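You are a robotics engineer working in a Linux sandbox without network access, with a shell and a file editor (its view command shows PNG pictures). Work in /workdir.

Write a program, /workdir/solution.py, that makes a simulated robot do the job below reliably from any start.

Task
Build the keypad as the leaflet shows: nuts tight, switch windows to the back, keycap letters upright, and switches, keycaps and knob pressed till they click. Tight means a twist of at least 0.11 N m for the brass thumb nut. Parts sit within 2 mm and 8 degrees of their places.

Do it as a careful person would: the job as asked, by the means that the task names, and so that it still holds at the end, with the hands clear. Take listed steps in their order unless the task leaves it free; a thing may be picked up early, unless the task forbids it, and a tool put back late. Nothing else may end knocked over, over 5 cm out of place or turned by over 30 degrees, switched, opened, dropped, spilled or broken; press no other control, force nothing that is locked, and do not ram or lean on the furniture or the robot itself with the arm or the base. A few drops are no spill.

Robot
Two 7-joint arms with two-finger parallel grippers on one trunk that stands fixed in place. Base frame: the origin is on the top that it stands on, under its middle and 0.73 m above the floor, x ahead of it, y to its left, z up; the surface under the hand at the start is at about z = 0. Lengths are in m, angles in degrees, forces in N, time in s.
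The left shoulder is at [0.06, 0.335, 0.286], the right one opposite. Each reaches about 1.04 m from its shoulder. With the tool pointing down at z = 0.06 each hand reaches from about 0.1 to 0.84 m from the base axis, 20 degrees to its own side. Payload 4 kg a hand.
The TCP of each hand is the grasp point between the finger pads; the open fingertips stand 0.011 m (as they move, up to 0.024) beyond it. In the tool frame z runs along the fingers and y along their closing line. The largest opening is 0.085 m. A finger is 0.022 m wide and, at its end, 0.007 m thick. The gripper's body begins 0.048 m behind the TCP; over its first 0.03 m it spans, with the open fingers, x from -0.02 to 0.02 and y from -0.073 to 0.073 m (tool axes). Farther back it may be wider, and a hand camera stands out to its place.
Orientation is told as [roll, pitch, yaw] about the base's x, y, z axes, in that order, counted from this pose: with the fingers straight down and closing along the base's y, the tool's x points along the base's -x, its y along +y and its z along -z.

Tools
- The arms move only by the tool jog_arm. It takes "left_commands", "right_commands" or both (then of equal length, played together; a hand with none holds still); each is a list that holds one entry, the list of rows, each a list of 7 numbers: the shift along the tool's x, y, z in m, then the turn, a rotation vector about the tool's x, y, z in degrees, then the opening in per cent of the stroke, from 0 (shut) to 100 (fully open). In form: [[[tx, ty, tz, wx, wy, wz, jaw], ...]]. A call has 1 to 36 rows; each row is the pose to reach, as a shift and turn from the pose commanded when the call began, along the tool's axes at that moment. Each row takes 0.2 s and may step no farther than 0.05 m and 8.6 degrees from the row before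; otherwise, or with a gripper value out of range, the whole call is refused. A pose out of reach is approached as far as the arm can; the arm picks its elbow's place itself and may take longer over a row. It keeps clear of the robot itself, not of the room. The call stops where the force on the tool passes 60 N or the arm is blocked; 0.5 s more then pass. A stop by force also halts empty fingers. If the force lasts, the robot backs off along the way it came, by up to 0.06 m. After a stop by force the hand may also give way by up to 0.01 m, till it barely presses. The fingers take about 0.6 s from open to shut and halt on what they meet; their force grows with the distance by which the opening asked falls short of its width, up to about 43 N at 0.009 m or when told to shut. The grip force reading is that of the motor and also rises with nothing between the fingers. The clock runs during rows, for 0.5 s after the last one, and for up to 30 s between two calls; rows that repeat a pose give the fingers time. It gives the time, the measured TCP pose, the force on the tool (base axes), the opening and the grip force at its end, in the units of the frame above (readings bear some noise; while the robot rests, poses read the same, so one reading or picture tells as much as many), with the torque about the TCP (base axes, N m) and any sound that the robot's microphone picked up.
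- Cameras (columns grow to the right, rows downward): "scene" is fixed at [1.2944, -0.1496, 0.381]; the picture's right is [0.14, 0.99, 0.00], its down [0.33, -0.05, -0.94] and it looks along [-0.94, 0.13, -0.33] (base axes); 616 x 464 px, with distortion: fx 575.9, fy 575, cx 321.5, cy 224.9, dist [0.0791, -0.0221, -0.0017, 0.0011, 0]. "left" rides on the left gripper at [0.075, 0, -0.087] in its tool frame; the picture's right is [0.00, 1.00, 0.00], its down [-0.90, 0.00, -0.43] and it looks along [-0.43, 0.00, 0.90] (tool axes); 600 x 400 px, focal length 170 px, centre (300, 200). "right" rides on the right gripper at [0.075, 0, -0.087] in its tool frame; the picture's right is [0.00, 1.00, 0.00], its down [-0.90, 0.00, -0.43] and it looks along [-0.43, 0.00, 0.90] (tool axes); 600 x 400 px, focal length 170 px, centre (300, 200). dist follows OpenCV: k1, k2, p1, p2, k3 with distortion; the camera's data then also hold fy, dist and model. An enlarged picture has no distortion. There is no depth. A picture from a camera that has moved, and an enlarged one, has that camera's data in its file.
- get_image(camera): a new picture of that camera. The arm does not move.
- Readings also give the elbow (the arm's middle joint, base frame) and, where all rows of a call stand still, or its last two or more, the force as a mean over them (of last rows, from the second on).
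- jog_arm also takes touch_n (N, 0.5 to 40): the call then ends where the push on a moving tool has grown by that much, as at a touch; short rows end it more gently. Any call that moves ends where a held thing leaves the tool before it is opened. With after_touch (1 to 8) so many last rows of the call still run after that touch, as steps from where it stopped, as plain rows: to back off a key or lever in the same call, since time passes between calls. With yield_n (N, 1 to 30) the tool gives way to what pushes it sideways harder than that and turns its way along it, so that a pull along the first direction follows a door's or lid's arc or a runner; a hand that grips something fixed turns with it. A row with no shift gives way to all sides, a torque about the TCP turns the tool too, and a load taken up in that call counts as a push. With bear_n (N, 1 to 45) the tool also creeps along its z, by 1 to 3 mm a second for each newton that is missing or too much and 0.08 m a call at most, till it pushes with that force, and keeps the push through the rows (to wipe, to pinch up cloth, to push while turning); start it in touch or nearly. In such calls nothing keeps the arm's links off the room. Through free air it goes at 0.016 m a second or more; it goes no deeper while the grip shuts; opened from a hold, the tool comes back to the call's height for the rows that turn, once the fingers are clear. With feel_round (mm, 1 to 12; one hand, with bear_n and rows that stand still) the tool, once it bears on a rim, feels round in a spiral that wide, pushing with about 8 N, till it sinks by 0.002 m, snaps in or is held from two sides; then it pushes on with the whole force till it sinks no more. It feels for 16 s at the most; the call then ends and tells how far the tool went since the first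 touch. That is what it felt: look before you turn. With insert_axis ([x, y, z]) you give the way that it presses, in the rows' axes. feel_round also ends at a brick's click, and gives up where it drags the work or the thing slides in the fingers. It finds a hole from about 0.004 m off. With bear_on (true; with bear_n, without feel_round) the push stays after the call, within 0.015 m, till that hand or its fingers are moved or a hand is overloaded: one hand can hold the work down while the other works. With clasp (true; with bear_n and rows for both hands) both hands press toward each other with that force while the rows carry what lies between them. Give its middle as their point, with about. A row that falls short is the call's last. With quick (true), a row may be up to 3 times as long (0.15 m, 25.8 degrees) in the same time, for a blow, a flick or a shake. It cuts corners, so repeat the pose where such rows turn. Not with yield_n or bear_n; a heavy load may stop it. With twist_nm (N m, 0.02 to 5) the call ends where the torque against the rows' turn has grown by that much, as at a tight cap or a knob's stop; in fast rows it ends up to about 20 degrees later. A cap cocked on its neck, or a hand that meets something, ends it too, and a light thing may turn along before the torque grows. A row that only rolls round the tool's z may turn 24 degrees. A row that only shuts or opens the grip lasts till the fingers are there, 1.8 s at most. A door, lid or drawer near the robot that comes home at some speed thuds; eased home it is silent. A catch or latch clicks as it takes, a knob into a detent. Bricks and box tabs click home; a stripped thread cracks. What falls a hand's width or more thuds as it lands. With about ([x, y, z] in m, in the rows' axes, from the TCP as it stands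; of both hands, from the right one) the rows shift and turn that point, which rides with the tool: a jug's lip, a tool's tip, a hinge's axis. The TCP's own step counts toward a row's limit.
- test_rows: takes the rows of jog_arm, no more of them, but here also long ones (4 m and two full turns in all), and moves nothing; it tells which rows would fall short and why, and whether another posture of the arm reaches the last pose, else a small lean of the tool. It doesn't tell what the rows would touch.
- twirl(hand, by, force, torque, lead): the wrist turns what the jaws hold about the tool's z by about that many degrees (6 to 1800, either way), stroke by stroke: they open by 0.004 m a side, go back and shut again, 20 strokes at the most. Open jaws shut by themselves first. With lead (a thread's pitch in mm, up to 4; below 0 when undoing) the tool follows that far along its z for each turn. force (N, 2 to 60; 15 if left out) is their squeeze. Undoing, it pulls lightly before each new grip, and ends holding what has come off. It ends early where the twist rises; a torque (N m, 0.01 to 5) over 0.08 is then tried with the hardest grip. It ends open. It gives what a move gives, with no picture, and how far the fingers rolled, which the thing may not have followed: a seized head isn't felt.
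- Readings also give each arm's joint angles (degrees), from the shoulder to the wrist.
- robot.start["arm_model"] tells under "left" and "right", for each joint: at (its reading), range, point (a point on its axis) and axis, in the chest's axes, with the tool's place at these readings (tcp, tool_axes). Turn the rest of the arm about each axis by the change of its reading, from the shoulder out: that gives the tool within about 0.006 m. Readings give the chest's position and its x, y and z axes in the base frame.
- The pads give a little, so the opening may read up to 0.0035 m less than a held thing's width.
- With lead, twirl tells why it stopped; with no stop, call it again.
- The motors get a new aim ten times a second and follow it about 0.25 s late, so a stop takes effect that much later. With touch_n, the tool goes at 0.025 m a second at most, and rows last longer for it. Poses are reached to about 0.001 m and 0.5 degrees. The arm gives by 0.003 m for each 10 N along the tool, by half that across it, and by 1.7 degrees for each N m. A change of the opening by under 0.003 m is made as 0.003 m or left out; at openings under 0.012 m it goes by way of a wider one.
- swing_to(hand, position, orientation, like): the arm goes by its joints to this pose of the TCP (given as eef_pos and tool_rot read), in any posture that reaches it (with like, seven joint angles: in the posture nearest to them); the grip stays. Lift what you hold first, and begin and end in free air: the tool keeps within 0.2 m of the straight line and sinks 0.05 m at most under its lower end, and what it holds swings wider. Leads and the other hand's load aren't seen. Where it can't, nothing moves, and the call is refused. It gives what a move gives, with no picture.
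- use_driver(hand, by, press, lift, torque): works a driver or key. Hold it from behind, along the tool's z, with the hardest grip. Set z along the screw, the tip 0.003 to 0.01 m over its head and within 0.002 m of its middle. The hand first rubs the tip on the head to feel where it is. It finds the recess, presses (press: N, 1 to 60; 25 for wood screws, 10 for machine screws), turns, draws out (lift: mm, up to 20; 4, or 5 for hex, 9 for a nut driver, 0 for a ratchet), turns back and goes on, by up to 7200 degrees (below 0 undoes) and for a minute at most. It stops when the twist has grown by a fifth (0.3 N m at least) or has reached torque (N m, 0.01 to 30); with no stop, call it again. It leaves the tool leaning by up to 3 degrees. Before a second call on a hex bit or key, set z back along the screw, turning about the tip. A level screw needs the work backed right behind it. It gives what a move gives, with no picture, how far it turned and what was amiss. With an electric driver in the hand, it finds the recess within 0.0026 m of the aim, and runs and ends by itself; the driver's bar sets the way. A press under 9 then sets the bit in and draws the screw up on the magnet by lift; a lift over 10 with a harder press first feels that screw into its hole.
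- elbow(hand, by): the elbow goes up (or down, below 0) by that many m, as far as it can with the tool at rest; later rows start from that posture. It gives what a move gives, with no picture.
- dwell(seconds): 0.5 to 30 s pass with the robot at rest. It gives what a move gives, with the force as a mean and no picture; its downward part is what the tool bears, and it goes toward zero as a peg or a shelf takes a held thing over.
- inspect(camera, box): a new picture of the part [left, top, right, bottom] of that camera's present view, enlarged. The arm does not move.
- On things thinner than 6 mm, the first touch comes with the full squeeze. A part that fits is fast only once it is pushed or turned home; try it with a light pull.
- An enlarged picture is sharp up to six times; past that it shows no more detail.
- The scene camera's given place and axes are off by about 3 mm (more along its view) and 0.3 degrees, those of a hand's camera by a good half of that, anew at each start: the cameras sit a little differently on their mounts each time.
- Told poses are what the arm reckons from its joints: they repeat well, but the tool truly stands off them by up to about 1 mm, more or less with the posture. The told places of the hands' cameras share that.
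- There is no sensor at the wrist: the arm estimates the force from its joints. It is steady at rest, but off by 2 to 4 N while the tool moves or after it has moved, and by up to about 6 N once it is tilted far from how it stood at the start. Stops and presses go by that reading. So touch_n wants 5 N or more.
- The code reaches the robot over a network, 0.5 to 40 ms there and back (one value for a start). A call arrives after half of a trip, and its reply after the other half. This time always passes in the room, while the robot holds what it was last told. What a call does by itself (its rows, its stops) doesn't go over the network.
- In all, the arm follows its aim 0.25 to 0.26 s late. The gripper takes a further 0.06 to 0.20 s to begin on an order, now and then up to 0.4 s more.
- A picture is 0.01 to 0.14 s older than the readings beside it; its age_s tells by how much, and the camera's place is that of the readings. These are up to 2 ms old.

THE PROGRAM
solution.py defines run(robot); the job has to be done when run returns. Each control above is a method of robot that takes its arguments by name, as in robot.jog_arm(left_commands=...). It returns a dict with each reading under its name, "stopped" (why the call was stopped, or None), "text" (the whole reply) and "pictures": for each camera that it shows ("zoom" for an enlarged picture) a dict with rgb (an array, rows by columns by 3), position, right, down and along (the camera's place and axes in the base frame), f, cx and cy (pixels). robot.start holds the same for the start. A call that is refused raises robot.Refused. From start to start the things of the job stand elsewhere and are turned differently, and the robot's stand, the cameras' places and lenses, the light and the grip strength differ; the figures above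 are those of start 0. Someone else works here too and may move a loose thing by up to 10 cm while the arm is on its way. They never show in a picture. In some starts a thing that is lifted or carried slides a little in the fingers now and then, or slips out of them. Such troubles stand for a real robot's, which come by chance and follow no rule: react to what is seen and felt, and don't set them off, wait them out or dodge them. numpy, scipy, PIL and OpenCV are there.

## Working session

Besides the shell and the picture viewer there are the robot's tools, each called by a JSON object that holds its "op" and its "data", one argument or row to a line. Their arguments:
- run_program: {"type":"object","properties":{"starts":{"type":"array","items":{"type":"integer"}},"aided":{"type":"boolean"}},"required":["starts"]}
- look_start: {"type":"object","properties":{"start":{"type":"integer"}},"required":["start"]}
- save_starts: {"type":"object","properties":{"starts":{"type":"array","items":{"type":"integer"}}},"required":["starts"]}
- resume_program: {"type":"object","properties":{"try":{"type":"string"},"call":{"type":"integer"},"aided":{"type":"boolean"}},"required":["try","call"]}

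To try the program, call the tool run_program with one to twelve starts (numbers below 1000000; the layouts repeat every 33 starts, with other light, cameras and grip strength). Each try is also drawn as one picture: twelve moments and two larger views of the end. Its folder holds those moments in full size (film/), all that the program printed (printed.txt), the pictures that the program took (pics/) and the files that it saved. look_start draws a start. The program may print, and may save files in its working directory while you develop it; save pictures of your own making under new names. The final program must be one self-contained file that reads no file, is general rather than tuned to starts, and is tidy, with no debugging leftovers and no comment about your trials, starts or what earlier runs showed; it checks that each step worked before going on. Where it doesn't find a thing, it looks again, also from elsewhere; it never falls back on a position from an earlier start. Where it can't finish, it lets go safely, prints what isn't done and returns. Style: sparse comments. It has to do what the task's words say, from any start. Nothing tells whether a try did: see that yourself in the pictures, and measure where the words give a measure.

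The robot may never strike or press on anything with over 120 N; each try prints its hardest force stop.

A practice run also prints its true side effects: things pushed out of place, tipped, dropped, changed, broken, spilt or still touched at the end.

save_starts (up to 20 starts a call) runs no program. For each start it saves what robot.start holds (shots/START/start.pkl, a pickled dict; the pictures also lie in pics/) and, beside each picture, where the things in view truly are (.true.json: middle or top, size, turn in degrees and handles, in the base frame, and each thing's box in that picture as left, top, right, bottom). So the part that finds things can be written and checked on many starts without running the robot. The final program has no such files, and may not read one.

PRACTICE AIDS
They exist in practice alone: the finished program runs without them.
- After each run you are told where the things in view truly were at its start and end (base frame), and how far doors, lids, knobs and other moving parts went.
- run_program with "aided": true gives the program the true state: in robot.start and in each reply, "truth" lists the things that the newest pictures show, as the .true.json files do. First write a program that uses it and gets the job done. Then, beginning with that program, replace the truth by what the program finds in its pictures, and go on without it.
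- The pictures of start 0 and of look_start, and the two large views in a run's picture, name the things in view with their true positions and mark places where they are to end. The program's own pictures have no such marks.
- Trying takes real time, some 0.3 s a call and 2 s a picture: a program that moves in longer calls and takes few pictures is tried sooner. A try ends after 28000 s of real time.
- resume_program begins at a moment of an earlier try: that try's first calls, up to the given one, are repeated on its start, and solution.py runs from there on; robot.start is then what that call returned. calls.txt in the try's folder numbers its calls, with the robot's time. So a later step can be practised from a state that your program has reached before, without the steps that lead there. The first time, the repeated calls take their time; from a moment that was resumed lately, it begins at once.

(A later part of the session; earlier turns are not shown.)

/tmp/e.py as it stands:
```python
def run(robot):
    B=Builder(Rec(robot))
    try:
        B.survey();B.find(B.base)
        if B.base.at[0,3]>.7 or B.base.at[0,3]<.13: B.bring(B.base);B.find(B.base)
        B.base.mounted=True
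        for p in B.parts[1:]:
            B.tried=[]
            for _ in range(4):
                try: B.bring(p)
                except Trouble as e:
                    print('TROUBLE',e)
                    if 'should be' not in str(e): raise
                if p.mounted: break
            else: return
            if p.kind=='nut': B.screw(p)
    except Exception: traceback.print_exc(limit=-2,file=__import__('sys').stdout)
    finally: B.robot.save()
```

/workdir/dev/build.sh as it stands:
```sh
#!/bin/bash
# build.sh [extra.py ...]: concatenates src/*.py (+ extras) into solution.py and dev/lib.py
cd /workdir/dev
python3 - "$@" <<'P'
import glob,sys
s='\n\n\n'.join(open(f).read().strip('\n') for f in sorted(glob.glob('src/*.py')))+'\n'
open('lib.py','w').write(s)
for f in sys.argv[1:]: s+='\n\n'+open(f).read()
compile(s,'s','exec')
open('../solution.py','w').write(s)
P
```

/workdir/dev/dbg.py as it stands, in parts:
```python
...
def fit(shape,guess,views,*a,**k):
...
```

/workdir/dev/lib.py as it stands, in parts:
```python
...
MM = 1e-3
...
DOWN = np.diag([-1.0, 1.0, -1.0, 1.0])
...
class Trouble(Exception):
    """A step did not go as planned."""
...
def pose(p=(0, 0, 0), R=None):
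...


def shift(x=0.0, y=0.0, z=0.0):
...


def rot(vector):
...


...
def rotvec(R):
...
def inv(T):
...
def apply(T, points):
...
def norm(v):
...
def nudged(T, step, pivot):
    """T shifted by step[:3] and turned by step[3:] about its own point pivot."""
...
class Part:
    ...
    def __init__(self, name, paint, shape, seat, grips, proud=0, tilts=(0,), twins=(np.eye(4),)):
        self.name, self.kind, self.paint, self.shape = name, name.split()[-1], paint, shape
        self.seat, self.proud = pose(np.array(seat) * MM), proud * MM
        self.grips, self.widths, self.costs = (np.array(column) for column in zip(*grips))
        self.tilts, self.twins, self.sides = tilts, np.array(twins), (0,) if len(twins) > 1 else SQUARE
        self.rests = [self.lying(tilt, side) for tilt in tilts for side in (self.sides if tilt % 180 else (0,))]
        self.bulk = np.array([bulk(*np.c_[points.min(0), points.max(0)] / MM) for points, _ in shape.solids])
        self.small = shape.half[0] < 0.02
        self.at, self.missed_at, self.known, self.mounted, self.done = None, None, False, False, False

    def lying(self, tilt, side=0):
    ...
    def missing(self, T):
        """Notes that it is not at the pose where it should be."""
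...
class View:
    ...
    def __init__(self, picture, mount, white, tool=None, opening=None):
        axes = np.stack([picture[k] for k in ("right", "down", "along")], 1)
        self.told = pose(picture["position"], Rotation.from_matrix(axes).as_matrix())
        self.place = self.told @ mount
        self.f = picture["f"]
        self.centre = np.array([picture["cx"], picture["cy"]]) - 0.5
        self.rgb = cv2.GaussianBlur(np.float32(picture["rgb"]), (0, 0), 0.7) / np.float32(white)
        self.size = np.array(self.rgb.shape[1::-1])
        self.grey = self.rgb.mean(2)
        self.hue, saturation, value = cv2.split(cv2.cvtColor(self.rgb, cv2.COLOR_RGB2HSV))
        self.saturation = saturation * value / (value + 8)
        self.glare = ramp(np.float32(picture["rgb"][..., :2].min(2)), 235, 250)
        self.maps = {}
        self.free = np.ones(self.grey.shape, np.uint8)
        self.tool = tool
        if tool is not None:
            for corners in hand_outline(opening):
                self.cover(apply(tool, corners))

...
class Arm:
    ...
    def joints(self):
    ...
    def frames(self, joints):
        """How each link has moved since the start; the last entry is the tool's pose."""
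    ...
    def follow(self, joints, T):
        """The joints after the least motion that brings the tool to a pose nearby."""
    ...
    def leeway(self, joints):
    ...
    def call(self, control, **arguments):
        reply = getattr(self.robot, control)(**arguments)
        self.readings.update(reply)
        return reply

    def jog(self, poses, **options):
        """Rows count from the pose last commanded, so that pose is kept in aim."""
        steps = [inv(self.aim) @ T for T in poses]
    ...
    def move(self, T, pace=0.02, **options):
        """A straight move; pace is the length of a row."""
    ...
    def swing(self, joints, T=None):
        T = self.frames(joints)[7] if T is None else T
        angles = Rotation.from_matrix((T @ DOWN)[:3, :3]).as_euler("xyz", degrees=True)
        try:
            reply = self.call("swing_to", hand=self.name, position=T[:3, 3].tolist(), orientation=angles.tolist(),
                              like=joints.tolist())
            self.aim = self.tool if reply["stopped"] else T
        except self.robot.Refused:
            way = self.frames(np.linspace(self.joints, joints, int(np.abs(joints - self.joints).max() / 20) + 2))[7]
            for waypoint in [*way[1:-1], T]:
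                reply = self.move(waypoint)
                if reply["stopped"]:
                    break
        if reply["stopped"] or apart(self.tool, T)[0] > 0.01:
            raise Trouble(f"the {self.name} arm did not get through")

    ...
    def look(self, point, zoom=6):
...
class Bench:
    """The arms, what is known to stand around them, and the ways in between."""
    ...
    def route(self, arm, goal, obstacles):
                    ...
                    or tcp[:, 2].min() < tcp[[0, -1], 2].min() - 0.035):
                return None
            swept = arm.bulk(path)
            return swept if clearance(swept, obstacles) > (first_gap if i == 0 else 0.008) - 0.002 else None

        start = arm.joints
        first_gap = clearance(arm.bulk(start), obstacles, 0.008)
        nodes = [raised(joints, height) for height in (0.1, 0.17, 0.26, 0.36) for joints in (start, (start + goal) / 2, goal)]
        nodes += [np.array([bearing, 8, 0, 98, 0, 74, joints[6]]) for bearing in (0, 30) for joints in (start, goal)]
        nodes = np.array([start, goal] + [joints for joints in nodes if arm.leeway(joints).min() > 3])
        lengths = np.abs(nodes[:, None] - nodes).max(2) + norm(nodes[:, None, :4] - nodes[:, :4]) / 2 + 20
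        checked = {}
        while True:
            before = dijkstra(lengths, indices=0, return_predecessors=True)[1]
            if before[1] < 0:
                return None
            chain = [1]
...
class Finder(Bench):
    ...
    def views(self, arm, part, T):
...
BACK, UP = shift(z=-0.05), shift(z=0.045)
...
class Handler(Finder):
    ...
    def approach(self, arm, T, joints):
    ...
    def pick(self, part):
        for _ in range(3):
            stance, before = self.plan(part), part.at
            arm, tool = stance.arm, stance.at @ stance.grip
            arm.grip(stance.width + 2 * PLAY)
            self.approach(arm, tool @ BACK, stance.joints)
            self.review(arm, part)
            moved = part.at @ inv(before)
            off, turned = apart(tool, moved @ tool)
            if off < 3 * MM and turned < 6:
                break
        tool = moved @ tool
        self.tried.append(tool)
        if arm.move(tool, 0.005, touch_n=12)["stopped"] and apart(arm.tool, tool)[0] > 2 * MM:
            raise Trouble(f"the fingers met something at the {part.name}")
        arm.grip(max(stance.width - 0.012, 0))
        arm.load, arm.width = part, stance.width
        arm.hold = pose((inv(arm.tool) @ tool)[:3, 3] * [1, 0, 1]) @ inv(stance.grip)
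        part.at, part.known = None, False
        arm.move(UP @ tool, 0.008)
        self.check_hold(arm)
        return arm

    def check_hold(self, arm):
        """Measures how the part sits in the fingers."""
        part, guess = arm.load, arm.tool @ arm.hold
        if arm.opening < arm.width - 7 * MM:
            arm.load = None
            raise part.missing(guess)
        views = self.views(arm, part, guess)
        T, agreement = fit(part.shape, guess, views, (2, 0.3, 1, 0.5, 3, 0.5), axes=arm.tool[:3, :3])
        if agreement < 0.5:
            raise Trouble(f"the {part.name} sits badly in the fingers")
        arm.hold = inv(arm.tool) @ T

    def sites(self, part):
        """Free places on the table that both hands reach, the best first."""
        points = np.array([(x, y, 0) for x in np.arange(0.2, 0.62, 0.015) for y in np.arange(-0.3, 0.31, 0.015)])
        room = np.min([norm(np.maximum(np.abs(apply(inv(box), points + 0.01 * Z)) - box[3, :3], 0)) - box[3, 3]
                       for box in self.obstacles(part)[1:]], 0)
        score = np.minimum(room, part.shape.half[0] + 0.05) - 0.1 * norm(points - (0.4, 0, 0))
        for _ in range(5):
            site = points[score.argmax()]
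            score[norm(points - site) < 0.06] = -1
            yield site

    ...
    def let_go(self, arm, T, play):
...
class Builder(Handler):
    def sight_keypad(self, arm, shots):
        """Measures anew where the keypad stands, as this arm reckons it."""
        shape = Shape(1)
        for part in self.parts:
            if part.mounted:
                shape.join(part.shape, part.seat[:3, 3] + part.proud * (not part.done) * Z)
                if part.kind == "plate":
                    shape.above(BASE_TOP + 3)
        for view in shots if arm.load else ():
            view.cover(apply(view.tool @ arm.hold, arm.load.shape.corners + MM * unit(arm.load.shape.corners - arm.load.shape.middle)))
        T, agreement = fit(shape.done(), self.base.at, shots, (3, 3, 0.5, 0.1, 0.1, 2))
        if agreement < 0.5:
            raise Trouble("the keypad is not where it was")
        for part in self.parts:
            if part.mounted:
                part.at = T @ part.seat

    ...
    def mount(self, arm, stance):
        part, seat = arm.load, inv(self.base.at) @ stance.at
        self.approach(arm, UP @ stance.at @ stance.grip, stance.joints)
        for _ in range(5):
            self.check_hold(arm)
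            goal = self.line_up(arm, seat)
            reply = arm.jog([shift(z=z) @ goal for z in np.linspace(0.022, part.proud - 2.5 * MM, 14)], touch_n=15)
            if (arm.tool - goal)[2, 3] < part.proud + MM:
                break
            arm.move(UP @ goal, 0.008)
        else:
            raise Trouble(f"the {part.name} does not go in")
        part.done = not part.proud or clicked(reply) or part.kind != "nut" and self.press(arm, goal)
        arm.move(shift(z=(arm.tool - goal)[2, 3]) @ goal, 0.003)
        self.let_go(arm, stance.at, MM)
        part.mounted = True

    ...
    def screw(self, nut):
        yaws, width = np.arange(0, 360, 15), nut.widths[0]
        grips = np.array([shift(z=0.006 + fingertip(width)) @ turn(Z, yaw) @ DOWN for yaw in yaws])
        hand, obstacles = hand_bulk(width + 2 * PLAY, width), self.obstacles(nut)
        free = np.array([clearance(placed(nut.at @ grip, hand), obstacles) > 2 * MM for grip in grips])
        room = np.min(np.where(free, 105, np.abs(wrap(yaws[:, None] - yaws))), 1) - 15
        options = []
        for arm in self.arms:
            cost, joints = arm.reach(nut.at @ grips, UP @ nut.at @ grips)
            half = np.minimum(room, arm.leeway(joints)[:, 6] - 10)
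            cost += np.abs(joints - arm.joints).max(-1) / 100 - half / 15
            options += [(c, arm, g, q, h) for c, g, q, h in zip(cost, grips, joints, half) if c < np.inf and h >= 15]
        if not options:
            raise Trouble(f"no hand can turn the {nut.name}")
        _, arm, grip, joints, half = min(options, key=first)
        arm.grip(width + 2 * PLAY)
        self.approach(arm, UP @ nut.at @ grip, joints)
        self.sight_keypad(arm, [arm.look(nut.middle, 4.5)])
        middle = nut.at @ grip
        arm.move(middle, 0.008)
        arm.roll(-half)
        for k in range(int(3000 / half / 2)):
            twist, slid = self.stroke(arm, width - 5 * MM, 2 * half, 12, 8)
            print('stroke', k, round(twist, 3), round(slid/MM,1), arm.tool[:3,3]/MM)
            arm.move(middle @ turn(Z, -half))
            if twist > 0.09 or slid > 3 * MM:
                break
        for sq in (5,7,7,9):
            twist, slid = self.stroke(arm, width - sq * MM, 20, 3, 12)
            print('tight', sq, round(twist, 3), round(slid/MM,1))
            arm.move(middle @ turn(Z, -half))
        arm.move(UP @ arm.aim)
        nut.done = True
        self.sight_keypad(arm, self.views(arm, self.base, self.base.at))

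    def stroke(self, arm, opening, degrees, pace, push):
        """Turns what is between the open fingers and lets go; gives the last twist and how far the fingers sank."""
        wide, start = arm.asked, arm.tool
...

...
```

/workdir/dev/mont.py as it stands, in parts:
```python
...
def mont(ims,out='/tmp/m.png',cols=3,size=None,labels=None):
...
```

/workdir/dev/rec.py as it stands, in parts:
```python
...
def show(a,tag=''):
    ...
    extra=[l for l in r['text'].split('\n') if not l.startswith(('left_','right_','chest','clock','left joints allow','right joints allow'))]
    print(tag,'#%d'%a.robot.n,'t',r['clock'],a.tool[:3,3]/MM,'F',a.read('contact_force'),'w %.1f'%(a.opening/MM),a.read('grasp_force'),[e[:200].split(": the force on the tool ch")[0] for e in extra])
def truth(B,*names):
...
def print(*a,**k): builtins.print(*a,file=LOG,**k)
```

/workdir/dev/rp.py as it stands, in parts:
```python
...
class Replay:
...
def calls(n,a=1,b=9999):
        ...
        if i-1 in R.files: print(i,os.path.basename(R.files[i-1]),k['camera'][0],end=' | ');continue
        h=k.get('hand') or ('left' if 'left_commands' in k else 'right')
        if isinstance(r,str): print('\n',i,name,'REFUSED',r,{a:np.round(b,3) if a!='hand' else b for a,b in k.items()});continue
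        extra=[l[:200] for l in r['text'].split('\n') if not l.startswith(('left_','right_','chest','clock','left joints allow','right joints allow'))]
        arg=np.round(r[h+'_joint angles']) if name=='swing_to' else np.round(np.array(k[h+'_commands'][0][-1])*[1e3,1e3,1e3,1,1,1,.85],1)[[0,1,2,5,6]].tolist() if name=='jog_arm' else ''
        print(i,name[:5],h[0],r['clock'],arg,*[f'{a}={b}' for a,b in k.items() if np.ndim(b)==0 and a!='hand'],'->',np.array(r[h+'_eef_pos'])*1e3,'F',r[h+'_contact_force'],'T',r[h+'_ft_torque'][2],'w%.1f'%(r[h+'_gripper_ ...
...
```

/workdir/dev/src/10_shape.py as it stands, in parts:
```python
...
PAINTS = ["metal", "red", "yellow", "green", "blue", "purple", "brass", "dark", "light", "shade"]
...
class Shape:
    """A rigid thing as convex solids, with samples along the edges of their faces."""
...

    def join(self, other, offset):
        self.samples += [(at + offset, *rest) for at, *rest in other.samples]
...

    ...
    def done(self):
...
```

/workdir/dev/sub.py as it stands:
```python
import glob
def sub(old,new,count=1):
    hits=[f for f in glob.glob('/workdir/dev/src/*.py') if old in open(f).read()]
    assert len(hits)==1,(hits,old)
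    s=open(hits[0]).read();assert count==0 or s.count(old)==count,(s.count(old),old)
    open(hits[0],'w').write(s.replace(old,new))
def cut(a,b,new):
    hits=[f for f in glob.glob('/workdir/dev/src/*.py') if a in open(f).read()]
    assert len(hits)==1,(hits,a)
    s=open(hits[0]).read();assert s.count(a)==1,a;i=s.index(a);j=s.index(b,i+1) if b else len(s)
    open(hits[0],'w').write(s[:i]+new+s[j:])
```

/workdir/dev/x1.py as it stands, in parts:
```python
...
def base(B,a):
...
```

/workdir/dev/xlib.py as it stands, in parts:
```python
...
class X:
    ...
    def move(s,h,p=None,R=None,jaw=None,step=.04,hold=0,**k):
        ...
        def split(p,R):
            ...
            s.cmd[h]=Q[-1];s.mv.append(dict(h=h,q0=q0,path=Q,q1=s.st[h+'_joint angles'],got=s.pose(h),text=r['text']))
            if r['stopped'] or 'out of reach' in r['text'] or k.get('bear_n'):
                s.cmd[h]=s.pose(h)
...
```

View /tmp/m.png

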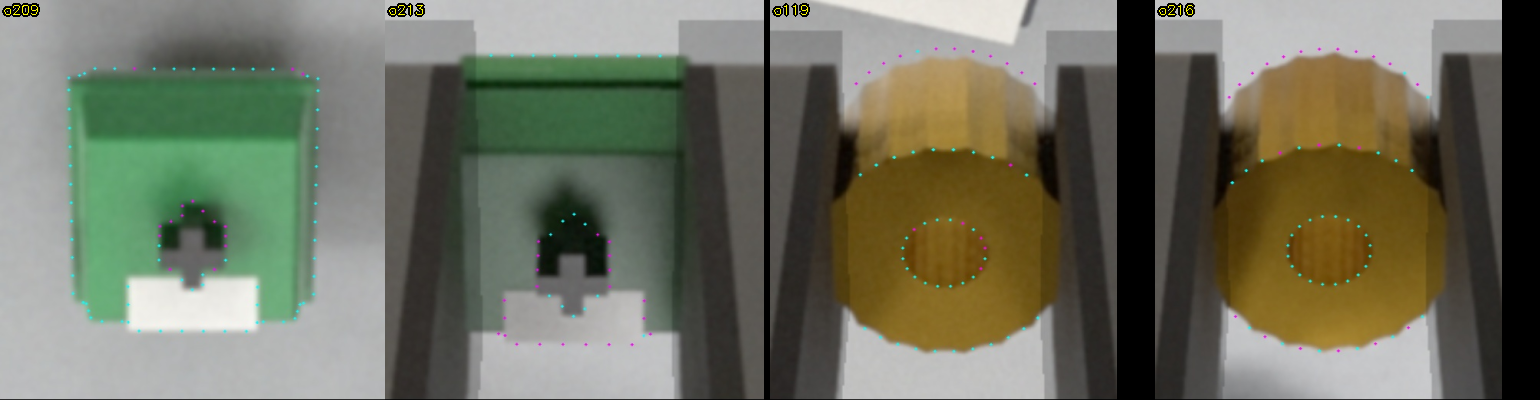

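```bash
cd /workdir/dev; python3 - <<'P'
from sub import *
sub('''    def join(self, other, offset):''','''    def creased(self):
        """The same shape for close-ups, in which every sharp edge shows whatever its paint."""
        shape = Shape(0)
        shape.solids, shape.planes = self.solids, self.planes
        shape.plane_paints = [np.full_like(paints, PAINTS.index("shade")) for paints in self.plane_paints]
        shape.samples = [(at, along, facing, outward, beyond, seam and facing @ beyond > 0.6, hole, PAINTS.index("metal"))
                         for at, along, facing, outward, beyond, seam, hole, _ in self.samples]
        return shape.done()

    def join(self, other, offset):''')
sub('''        self.small = shape.half[0] < 0.02
''','''        self.small = shape.half[0] < 0.02
        self.detail = shape.creased() if self.small else shape
''')
sub('shape.join(part.shape,','shape.join(part.detail,')
sub('Shape(1)\n','Shape(0)\n')
sub('''        nodes += [np.array([bearing, 8''','''        nodes += [arm.follow(joints, pose(0.07 * way + 0.03 * Z) @ arm.frames(joints)[7])
                  for way in (X, -X, Y, -Y) for joints in (start, goal)]
        nodes += [np.array([bearing, 8''')
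cut('''        T, agreement = fit(part.shape, guess, views, (2, 0.3''','    def sites','''        T, agreement = fit(part.detail, guess, views, (2, 0.3, 1, 0.5, 3, 0.5), 1.5 * MM, axes)
        if agreement < 0.75:
            loose = (8, 0.5, 8, 3, 40, 3)
            for x, z, pitch in itertools.product((0, -3, 3), (0, 4), (0, -20, 20)):
                start = nudged(guess, np.r_[axes @ (x, 0, z) * MM, np.radians(pitch) * axes[:, 1]], pinch)
                start = fit(part.shape, start, views, loose, 4 * MM, axes)[0]
                slid, better = fit(part.detail, guess, views, loose, 2 * MM, axes, start=start)
                if better - 0.1 > agreement:
                    T, agreement = slid, better - 0.1
        if agreement < 0.4:
            raise Trouble(f"the {part.name} sits badly in the fingers")
        arm.hold = inv(arm.tool) @ T

''')
sub('''        views = self.views(arm, part, guess)
''','''        views, axes, pinch = self.views(arm, part, guess), arm.tool[:3, :3], apply(inv(arm.hold), 0.02 * Z)
''')
sub('''        self.readings.update(reply)
''','''        self.readings.update(reply)
        if self.load and self.opening < self.width - 7 * MM:
            lost, self.load, self.aim = self.load, None, self.tool
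            raise lost.missing(self.tool @ self.hold)
''')
sub('''        if arm.opening < arm.width - 7 * MM:
            arm.load = None
            raise part.missing(guess)
''','')
cut('''        self.approach(arm, UP @ nut.at @ grip, joints)''','    def stroke','''        self.approach(arm, UP @ nut.at @ grip, joints)
        for k in range(9):
            self.sight_keypad(arm, views := [arm.look(nut.middle, 4.5)])
            T,ag=fit(nut.detail,shift(z=nut.proud)@nut.at,views,(.1,.1,3,.1,.1,.1));nut.proud=(T-nut.at)[2,3];print('   nut %.2f ag%.2f'%(nut.proud/MM,ag))
            if k and r['stopped'] and nut.proud<.5*MM: break
            middle = shift(z=nut.proud-4.4*MM)@nut.at @ grip
            arm.move(middle, 0.008)
            r=arm.call("twirl",hand=arm.name,by=450,lead=.8,torque=.15)
            print('twirl',np.round((arm.tool-middle)[:3,3]/MM,1),arm.joints[6],[l[:100] for l in r['text'].split('\\n') if not l.startswith(('left','right','chest','clock'))]);arm.aim=arm.tool
            arm.move(UP @ nut.at @ grip)
        nut.done = True

''')
sub('half = np.minimum(room, arm.leeway(joints)[:, 6] - 10)','half = np.minimum(room, arm.leeway(joints)[:, 6] - 60)')
sub('''                break
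        tool = moved @ tool''','''                break
        tool = moved @ tool''')
sub('''        self.let_go(arm, stance.at, MM)''','''        self.let_go(arm, self.base.at @ part.seat, MM)''')
P
sed -i "s/file=__import__('sys').stdout/file=LOG/" /tmp/e.py; bash build.sh rec.py dbg.py /tmp/e.py
```

```text
(no output)
```

{"op": "run_program", "data": {
  "starts": [31,32,6,30]
}}

```text
start 31: the program ran to its end; ended at 105 s after 100 calls; force stops 0; side effects: kp board is still touched; picture: runs/026_start31/film.png
truly, at the start (base frame, m): keypad base middle [0.357, -0.041, 0.016], turned -170.0 degrees; keypad circuit board middle [0.172, 0.272, 0.01], turned 72.0 degrees; switch plate middle [0.392, 0.159, 0.019], turned -94.0 degrees; brass thumb nut middle [0.487, 0.298, 0.006], turned -175.0 degrees; brass thumb nut middle [0.214, -0.048, 0.006], turned -96.0 degrees; yellow key switch middle [0.163, -0.217, 0.009], turned 161.0 degrees; red key switch middle [0.414, -0.422, 0.009], turned -49.0 degrees; green key switch middle [0.287, -0.477, 0.009], turned -108.0 degrees; blue key switch middle [0.145, -0.03, 0.009], turned 50.0 degrees; purple key switch middle [0.375, 0.029, 0.009], turned -77.0 degrees; yellow keycap middle [0.435, -0.178, 0.005], turned 103.0 degrees; red keycap middle [0.413, -0.302, 0.005], turned -47.0 degrees; green keycap middle [0.395, -0.121, 0.005], turned -89.0 degrees; blue keycap middle [0.215, -0.267, 0.005], turned -97.0 degrees; purple keycap middle [0.447, -0.113, 0.005], turned 168.0 degrees; volume knob middle [0.293, 0.315, 0.008], turned -105.0 degrees
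truly, at the end (base frame, m): keypad base middle [0.357, -0.041, 0.016], turned -170.0 degrees; keypad circuit board middle [0.172, 0.272, 0.055], turned 72.0 degrees; switch plate middle [0.392, 0.159, 0.019], turned -94.0 degrees; brass thumb nut middle [0.487, 0.298, 0.006], turned -175.0 degrees; brass thumb nut middle [0.214, -0.048, 0.006], turned -96.0 degrees; yellow key switch middle [0.163, -0.217, 0.009], turned 161.0 degrees; red key switch middle [0.414, -0.422, 0.009], turned -49.0 degrees; blue key switch middle [0.145, -0.03, 0.009], turned 50.0 degrees; purple key switch middle [0.375, 0.029, 0.009], turned -77.0 degrees; yellow keycap middle [0.435, -0.178, 0.005], turned 103.0 degrees; red keycap middle [0.413, -0.302, 0.005], turned -47.0 degrees; green keycap middle [0.395, -0.121, 0.005], turned -89.0 degrees; blue keycap middle [0.215, -0.267, 0.005], turned -97.0 degrees; purple keycap middle [0.447, -0.113, 0.005], turned 168.0 degrees; volume knob middle [0.293, 0.315, 0.008], turned -105.0 degrees; board rest middle [0.351, 0.175, 0.008], turned -94.0 degrees

start 32: the program ran to its end; ended at 411 s after 177 calls; force stops 0; side effects: none; picture: runs/026_start32/film.png
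truly, at the start (base frame, m): keypad base middle [0.209, 0.087, 0.016], turned 120.0 degrees; keypad circuit board middle [0.154, 0.406, 0.01], turned -90.0 degrees; switch plate middle [0.371, 0.266, 0.019], turned -80.0 degrees; brass thumb nut middle [0.182, 0.216, 0.006], turned 26.0 degrees; yellow key switch middle [0.105, -0.05, 0.009], turned 172.0 degrees; green key switch middle [0.289, -0.44, 0.009], turned -124.0 degrees; blue key switch middle [0.393, -0.098, 0.009], turned 131.0 degrees; purple key switch middle [0.334, -0.133, 0.009], turned 101.0 degrees; yellow keycap middle [0.068, -0.041, 0.005], turned 102.0 degrees; red keycap middle [0.346, -0.093, 0.005], turned -47.0 degrees; green keycap middle [0.412, -0.264, 0.005], turned 174.0 degrees; blue keycap middle [0.188, -0.033, 0.005], turned -18.0 degrees; purple keycap middle [0.121, -0.199, 0.005], turned 72.0 degrees; volume knob middle [0.335, -0.042, 0.008], turned -8.0 degrees; keypad leaflet middle [0.55, 0.008, 0.133], turned -91.0 degrees; board rest middle [0.327, 0.271, 0.008], turned -80.0 degrees
truly, at the end (base frame, m): keypad base middle [0.299, 0.064, 0.016], turned 44.0 degrees; keypad circuit board middle [0.299, 0.064, 0.024], turned 44.0 degrees; switch plate middle [0.299, 0.064, 0.018], turned 44.0 degrees; brass thumb nut middle [0.182, 0.216, 0.006], turned 26.0 degrees; brass thumb nut middle [0.238, 0.015, 0.027], turned 61.0 degrees; yellow key switch middle [0.105, -0.05, 0.009], turned 172.0 degrees; green key switch middle [0.289, -0.44, 0.009], turned -124.0 degrees; blue key switch middle [0.393, -0.098, 0.009], turned 131.0 degrees; purple key switch middle [0.334, -0.133, 0.009], turned 101.0 degrees; yellow keycap middle [0.068, -0.041, 0.005], turned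 102.0 degrees; red keycap middle [0.346, -0.093, 0.005], turned -47.0 degrees; green keycap middle [0.412, -0.264, 0.005], turned 174.0 degrees; blue keycap middle [0.188, -0.033, 0.005], turned -18.0 degrees; purple keycap middle [0.121, -0.199, 0.005], turned 72.0 degrees; volume knob middle [0.335, -0.042, 0.008], turned -8.0 degrees; black parts block middle [0.255, -0.25, 0.007], turned -90.0 degrees

start 6: the program ran to its end; ended at 415 s after 156 calls; force stops 0; side effects: none; picture: runs/026_start6/film.png
truly, at the start (base frame, m): keypad base middle [0.24, 0.149, 0.016], turned 165.0 degrees; keypad circuit board middle [0.284, 0.342, 0.01], turned -82.0 degrees; switch plate middle [0.428, 0.339, 0.019], turned -81.0 degrees; brass thumb nut middle [0.089, 0.187, 0.006], turned 84.0 degrees; brass thumb nut middle [0.428, 0.148, 0.006], turned -151.0 degrees; yellow key switch middle [0.452, 0.036, 0.009], turned -29.0 degrees; red key switch middle [0.184, -0.312, 0.009], turned 8.0 degrees; green key switch middle [0.316, 0.028, 0.009], turned 62.0 degrees; blue key switch middle [0.442, -0.219, 0.009], turned -8.0 degrees; purple key switch middle [0.425, 0.09, 0.009], turned 95.0 degrees; yellow keycap middle [0.106, 0.04, 0.005], turned -169.0 degrees; red keycap middle [0.453, -0.068, 0.005], turned 86.0 degrees; green keycap middle [0.151, 0.034, 0.005], turned 40.0 degrees; blue keycap middle [0.137, -0.105, 0.005], turned -20.0 degrees; purple keycap middle [0.226, -0.09, 0.005], turned 145.0 degrees; volume knob middle [0.103, 0.233, 0.008], turned 82.0 degrees
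truly, at the end (base frame, m): keypad base middle [0.389, 0.105, 0.016], turned -6.0 degrees; keypad circuit board middle [0.389, 0.105, 0.024], turned -5.0 degrees; switch plate middle [0.389, 0.105, 0.018], turned -6.0 degrees; brass thumb nut middle [0.312, 0.121, 0.027], turned -154.0 degrees; brass thumb nut middle [0.437, 0.051, 0.006], turned -131.0 degrees; yellow key switch middle [0.452, 0.036, 0.009], turned -29.0 degrees; red key switch middle [0.184, -0.312, 0.009], turned 8.0 degrees; green key switch middle [0.316, 0.028, 0.009], turned 62.0 degrees; blue key switch middle [0.442, -0.219, 0.009], turned -8.0 degrees; purple key switch middle [0.42, 0.056, 0.008], turned 73.0 degrees; yellow keycap middle [0.106, 0.04, 0.005], turned -169.0 degrees; red keycap middle [0.453, -0.068, 0.005], turned 86.0 degrees; green keycap middle [0.151, 0.034, 0.005], turned 40.0 degrees; blue keycap middle [0.137, -0.105, 0.005], turned -20.0 degrees; purple keycap middle [0.226, -0.09, 0.005], turned 145.0 degrees; volume knob middle [0.103, 0.233, 0.008], turned 82.0 degrees

start 30: the program ran to its end; ended at 146 s after 157 calls; force stops 0; side effects: kp plate is still touched; picture: runs/026_start30/film.png
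truly, at the start (base frame, m): keypad base middle [0.428, 0.152, 0.016], turned -8.0 degrees; keypad circuit board middle [0.714, 0.15, 0.01], turned 96.0 degrees; switch plate middle [0.788, -0.099, 0.019], turned -179.0 degrees; brass thumb nut middle [0.618, 0.148, 0.006], turned -142.0 degrees; brass thumb nut middle [0.544, -0.008, 0.006], turned -99.0 degrees; yellow key switch middle [0.571, -0.119, 0.009], turned -166.0 degrees; green key switch middle [0.363, -0.128, 0.009], turned 36.0 degrees; blue key switch middle [0.159, 0.112, 0.009], turned -25.0 degrees; purple key switch middle [0.604, 0.029, 0.009], turned 68.0 degrees; yellow keycap middle [0.218, -0.019, 0.019], turned -44.0 degrees; red keycap middle [0.239, -0.116, 0.005], turned -172.0 degrees; green keycap middle [0.196, 0.013, 0.019], turned -168.0 degrees; blue keycap middle [0.1, 0.067, 0.005], turned 44.0 degrees; purple keycap middle [0.416, -0.105, 0.005], turned 22.0 degrees; volume knob middle [0.621, -0.116, 0.008], turned -167.0 degrees; keypad leaflet middle [0.477, -0.299, 0.133], turned 180.0 degrees
truly, at the end (base frame, m): keypad base middle [0.428, 0.151, 0.016], turned -8.0 degrees; keypad circuit board middle [0.428, 0.151, 0.024], turned -8.0 degrees; switch plate middle [0.429, 0.151, 0.063], turned -8.0 degrees; brass thumb nut middle [0.618, 0.148, 0.006], turned -142.0 degrees; brass thumb nut middle [0.544, -0.008, 0.006], turned -99.0 degrees; yellow key switch middle [0.571, -0.119, 0.009], turned -166.0 degrees; green key switch middle [0.363, -0.128, 0.009], turned 36.0 degrees; blue key switch middle [0.159, 0.112, 0.009], turned -25.0 degrees; purple key switch middle [0.604, 0.029, 0.009], turned 68.0 degrees; yellow keycap middle [0.218, -0.019, 0.019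], turned -44.0 degrees; red keycap middle [0.239, -0.116, 0.005], turned -172.0 degrees; green keycap middle [0.196, 0.013, 0.019], turned -168.0 degrees; blue keycap middle [0.1, 0.067, 0.005], turned 44.0 degrees; purple keycap middle [0.416, -0.105, 0.005], turned 22.0 degrees; volume knob middle [0.621, -0.116, 0.008], turned -167.0 degrees; black parts block middle [0.255, -0.023, 0.007], turned -173.0 degrees
```

```bash
cd /workdir/runs; tail -22 026_start31/log.txt | cut -c1-170; grep -A12 -B1 'jog err' 026_start30/log.txt | grep -v '^ ' | tail -22 | cut -c1-170;  grep -E 'twirl|  nut' 026_start32/log.txt 026_start6/log.txt -h | cut -c1-200
```

```text
#48 t26 survey 14 spots  cpu9
#50 t38 locate base None  
#84 t73 survey 15 spots  
#87 t82 locate base [356.5 -40.6  -0. ] y-170 t0  
#89 t85 locate board [172.5 272.7   0. ] y72 t0  
#89 t85 plan board r c1.2 lean0 pitch0 tip[-46.    0.    2.6]  
#95 t100 review board [172.2 272.5   0. ] y72 t0 ag0.99  
#100 t105 check_hold w12.1 ag0.93 d[ 0.2 -0.2 -0.2] r[0.2 0.1 0.2]  
#100 t105 put_aside  !! there is no room for the board 
TROUBLE there is no room for the board
Traceback (most recent call last):
  File "solution.py", line 1652, in g
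    try: r=f(s,*a,**k);return r
           ~^^^^^^^^^^
  File "solution.py", line 1481, in put_aside
    raise Trouble(f"there is no room for the {part.name}")
<run_path>.Trouble: there is no room for the board
#100 t105 sight_keypad [428.4 151.2  -0.1] y-8 t0 ag0.85 d[ 0.9 -0.3  0.1] r[ 0.  -0.   0.2]  
#103 t106 check_hold w52.0 ag0.93 d[ 0.2 -0.6  0.5] r[0.1 0.1 0. ]  
#104   jog err [  0.5   0.1 -17. ] F [ 2.49 -1.67  0.2 ] stopped in row 11 (right hand): the forc []
#107 t111 check_hold w52.0 ag0.88 d[ 0.1  0.4 -0.2] r[-0.1 -0.1 -0.1]  
#113 t114 sight_keypad [428.2 151.1  -0.1] y-8 t0 ag0.90 d[-0.2 -0.  -0.1] r[ 0.  -0.  -0.1]  
#116 t115 check_hold w52.0 ag0.96 d[-0.  -0.1 -0.1] r[-0.   0.   0.1]  
#117   jog err [  0.4   0.8 -17.1] F [ 1.73 -2.06 -0.7 ] stopped in row 11 (right hand): the forc []
#120 t119 check_hold w52.0 ag0.89 d[-0.4  0.3  0. ] r[-0.  -0.1  0. ]  
#126 t122 sight_keypad [428.2 151.4  -0.2] y-8 t0 ag0.88 d[ 0.   0.3 -0.1] r[ 0. -0. -0.]  
#129 t124 check_hold w52.0 ag0.98 d[ 0.2 -0.1  0.1] r[ 0.   0.  -0.1]  
#130   jog err [  0.2   0.6 -17.4] F [ 1.08 -0.96  0.1 ] stopped in row 11 (right hand): the forc []
#133 t128 check_hold w52.0 ag0.89 d[-0.2  0.1 -0.4] r[-0.  -0.1  0. ]  
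#139 t131 sight_keypad [428.3 151.1  -0.6] y-8 t0 ag0.85 d[ 0.  -0.3 -0.4] r[ 0.  -0.   0.3]  
#142 t132 check_hold w52.0 ag0.97 d[0.4 0.  0.6] r[-0.   0.2 -0. ]  
#143   jog err [  0.4   0.8 -16.8] F [ 1.57 -0.32  0.9 ] stopped in row 11 (right hand): the forc []
#146 t137 check_hold w52.0 ag0.87 d[-0.6  0.2 -0.5] r[-0.  -0.2  0. ]  
#152 t140 sight_keypad [428.4 151.4  -0.2] y-8 t0 ag0.86 d[0.1 0.2 0.3] r[ 0.  -0.  -0.3]  
#155 t141 check_hold w52.0 ag0.95 d[ 0.1 -0.3  0.2] r[ 0.   0.1 -0.1]  
#156   jog err [ -1.3   0.8 -18. ] F [ 0.42  0.15 -0.6 ] stopped in row 12 (right hand): the forc []
TROUBLE the plate does not go in
Traceback (most recent call last):
<run_path>.Trouble: the plate does not go in
   nut 4.30 ag0.92
twirl [ 0.7 -0.5 -0.4] -70.3 ['fingers rolled: 450.0', 'strokes: 4']
   nut 4.01 ag0.92
twirl [-1.6 -1.  -1.7] -73.1 ['fingers rolled: 450.0', 'strokes: 4']
   nut 3.67 ag0.91
twirl [ 0.1 -0.7 -1.2] -74.0 ['fingers rolled: 450.0', 'strokes: 4']
   nut 3.32 ag0.82
twirl [-0.  -0.8 -1. ] -74.5 ['fingers rolled: 450.0', 'strokes: 4']
   nut 2.80 ag0.87
twirl [-1.  -1.5 -0.2] -114.5 ['fingers rolled: 352.0', 'strokes: 4', 'stopped: the twist at the wrist rose to the torque asked for']
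   nut 2.70 ag0.77
twirl [-0.4 -0.8 -0.2] -37.2 ['fingers rolled: 61.0', 'strokes: 3', 'stopped: the twist at the wrist rose to the torque asked for']
   nut 4.43 ag0.93
twirl [-0.6 -1.8 -1.9] -64.0 ['fingers rolled: 450.0', 'strokes: 4']
   nut 6.06 ag0.77
twirl [-1.1 -1.9 -0.8] -67.9 ['fingers rolled: 450.0', 'strokes: 4']
   nut 5.43 ag0.77
twirl [-0.9 -2.5 -1.2] -68.6 ['fingers rolled: 450.0', 'strokes: 4']
   nut 4.52 ag0.77
twirl [-0.6 -0.4 -1. ] -70.1 ['fingers rolled: 450.0', 'strokes: 4']
   nut 3.44 ag0.76
twirl [-1.5 -1.2 -1.8] -135.7 ['fingers rolled: 380.0', 'strokes: 4', 'stopped: the twist at the wrist rose to the torque asked for']
   nut 2.77 ag0.61
twirl [ 0.1 -0.2  0. ] -1.8 ['fingers rolled: 0.0', 'strokes: 2', 'stopped: the twist at the wrist rose to the torque asked for']
   nut 2.55 ag0.81
twirl [ 0.3 -0.6 -0.5] -35.2 ['fingers rolled: 224.0', 'strokes: 4', 'stopped: the twist at the wrist rose to the torque asked for']
```

```bash
cd /workdir/dev; rm -f /tmp/m.png; python3 - <<'P'
import cv2,numpy as np
from mont import mont
a=cv2.imread('../runs/026_start30/o126.jpg');b=cv2.imread('../runs/026_start30/o129.jpg');c=cv2.imread('../runs/026_start31/o50.jpg');d=cv2.imread('../runs/026_start6/o%d.jpg'%[int(l.split()[0][1:]) for l in open('../runs/026_start6/log.txt') if 'sight_keypad [' in l][4])
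mont([a,np.hstack([b,c,d])],cols=1,size=1900)
P
```

```text
(no output)
```

View /tmp/m.png

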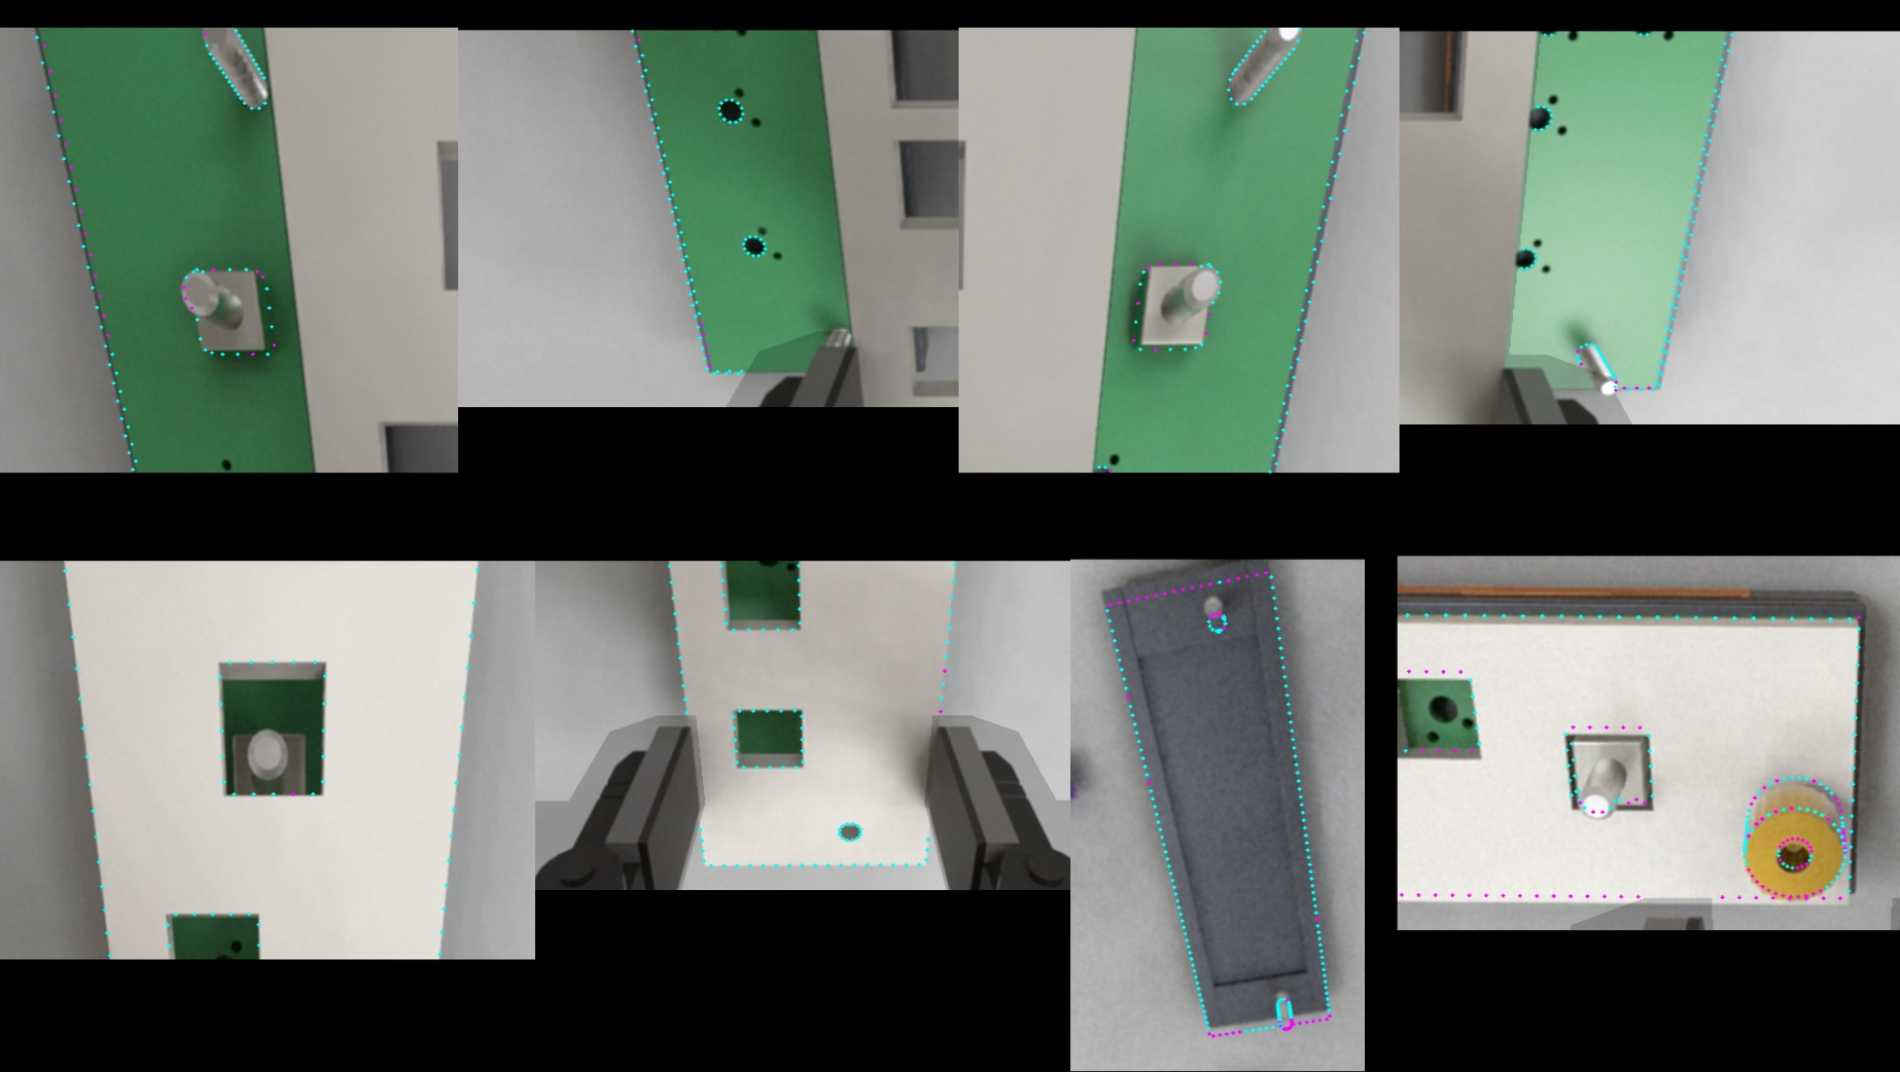

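```bash
cd /workdir/dev; cat > err.py <<'P'
from rp import *
from lib import *
E={};
for n in ['26_30','25_30','25_6','24_23','26_32','25_31']:
    R=Replay(n);B=Bench(R);aim={a.name:a.tool for a in B.arms};prev={}
    for i,(name,k,r) in enumerate(R.log):
        if isinstance(r,str) or name=='inspect': continue
        h=k.get('hand') or ('left' if 'left_commands' in k else 'right');a=B.arms[h=='right'];a.readings.update(r);kind=name
        if name=='swing_to': aim[h]=pose(k['position'],Rotation.from_euler('xyz',k['orientation'],degrees=True).as_matrix())@DOWN
        elif name=='jog_arm':
            row=k[h+'_commands'][0][-1];aim[h]=aim[h]@pose(row[:3],rot(np.radians(row[3:6])));kind='still' if norm(np.array(row[:6]))<1e-5 else 'move'
        if r['stopped'] or 'bear_n' in k or name=='twirl' or 'out of reach' in r['text']: aim[h]=a.tool;prev[h]=('stop',np.zeros(6));
        else:
            e=np.r_[(a.tool-aim[h])[:3,3]/MM,np.degrees(rotvec(a.tool@inv(aim[h])))]
            if h in prev: E.setdefault((prev[h][0],kind),[]).append((prev[h][1],e))
            prev[h]=(kind,e)
        if n=='26_30' and 92<i<131: print(i+1,kind,prev[h][1],r['text'].split('the force on')[-1][:150].replace('\n',' ') if r['stopped'] else '')
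for k,v in E.items():
    v=np.array(v);v=v[np.abs(v[:,:,:2]).max((1,2))<2]
    if len(v)>8: print(k,len(v),v[:,1].std(0),'corr',np.array([np.corrcoef(v[:,0,j],v[:,1,j])[0,1] for j in (0,1,5)]))
P
python3 - < err.py 2>/dev/null
```

```text
95 move [-0.18 -0.58 -1.32 -0.04 -0.12  0.07] 
98 move [-0.24 -0.56  0.58  0.16 -0.15  0.07] 
101 move [-0.27  0.65 -0.41 -0.04 -0.09 -0.1 ] 
104 move [0. 0. 0. 0. 0. 0.]  the tool changed by as much as was asked; the commanded pose now lies on the row's line, as far along as the tool got
105 move [ 0.27 -0.05  0.13  0.08 -0.11  0.  ] 
108 move [ 0.32 -0.04  0.02  0.03 -0.19  0.08] 
111 move [ 1.08 -0.11  0.76  0.23 -0.21  0.08] 
114 move [ 0.23 -0.41  0.06  0.02 -0.15  0.2 ] 
117 move [0. 0. 0. 0. 0. 0.]  the tool changed by as much as was asked; the commanded pose now lies on the row's line, as far along as the tool got
118 move [ 0.16 -0.66  0.89  0.08 -0.11  0.  ] 
121 move [-0.08 -0.44  0.26 -0.01 -0.15 -0.04] 
124 move [ 0.78 -0.61  1.    0.19 -0.18 -0.04] 
127 move [ 0.28 -0.46 -0.1  -0.02 -0.13 -0.03] 
130 move [0. 0. 0. 0. 0. 0.]  the tool changed by as much as was asked; the commanded pose now lies on the row's line, as far along as the tool got
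131 move [-0.2  -0.09  0.34  0.08 -0.11  0.  ] 
('move', 'swing_to') 70 [0.36 0.36 0.39 0.14 0.12 0.15] corr [ 0.22  0.35 -0.08]
('swing_to', 'still') 46 [0.21 0.26 0.25 0.11 0.11 0.13] corr [0.58 0.77 0.58]
('still', 'move') 76 [0.42 0.38 0.9  0.16 0.14 0.16] corr [-0.    0.18  0.49]
('move', 'move') 131 [0.49 0.51 2.69 0.15 0.18 0.18] corr [0.56 0.69 0.59]
('swing_to', 'swing_to') 47 [0.35 0.4  0.41 0.14 0.14 0.15] corr [ 0.18 -0.08  0.15]
('still', 'swing_to') 27 [0.3  0.28 0.31 0.13 0.12 0.12] corr [-0.6   0.12 -0.1 ]
('swing_to', 'move') 44 [0.23 0.36 0.44 0.13 0.13 0.17] corr [0.04 0.24 0.22]
('move', 'still') 88 [0.46 0.57 2.45 0.16 0.17 0.16] corr [0.89 0.92 0.77]
('stop', 'move') 47 [0.67 0.58 2.6  0.22 0.17 0.14] corr [nan nan nan]
('stop', 'still') 24 [0.09 0.17 0.31 0.08 0.04 0.05] corr [nan nan nan]
```

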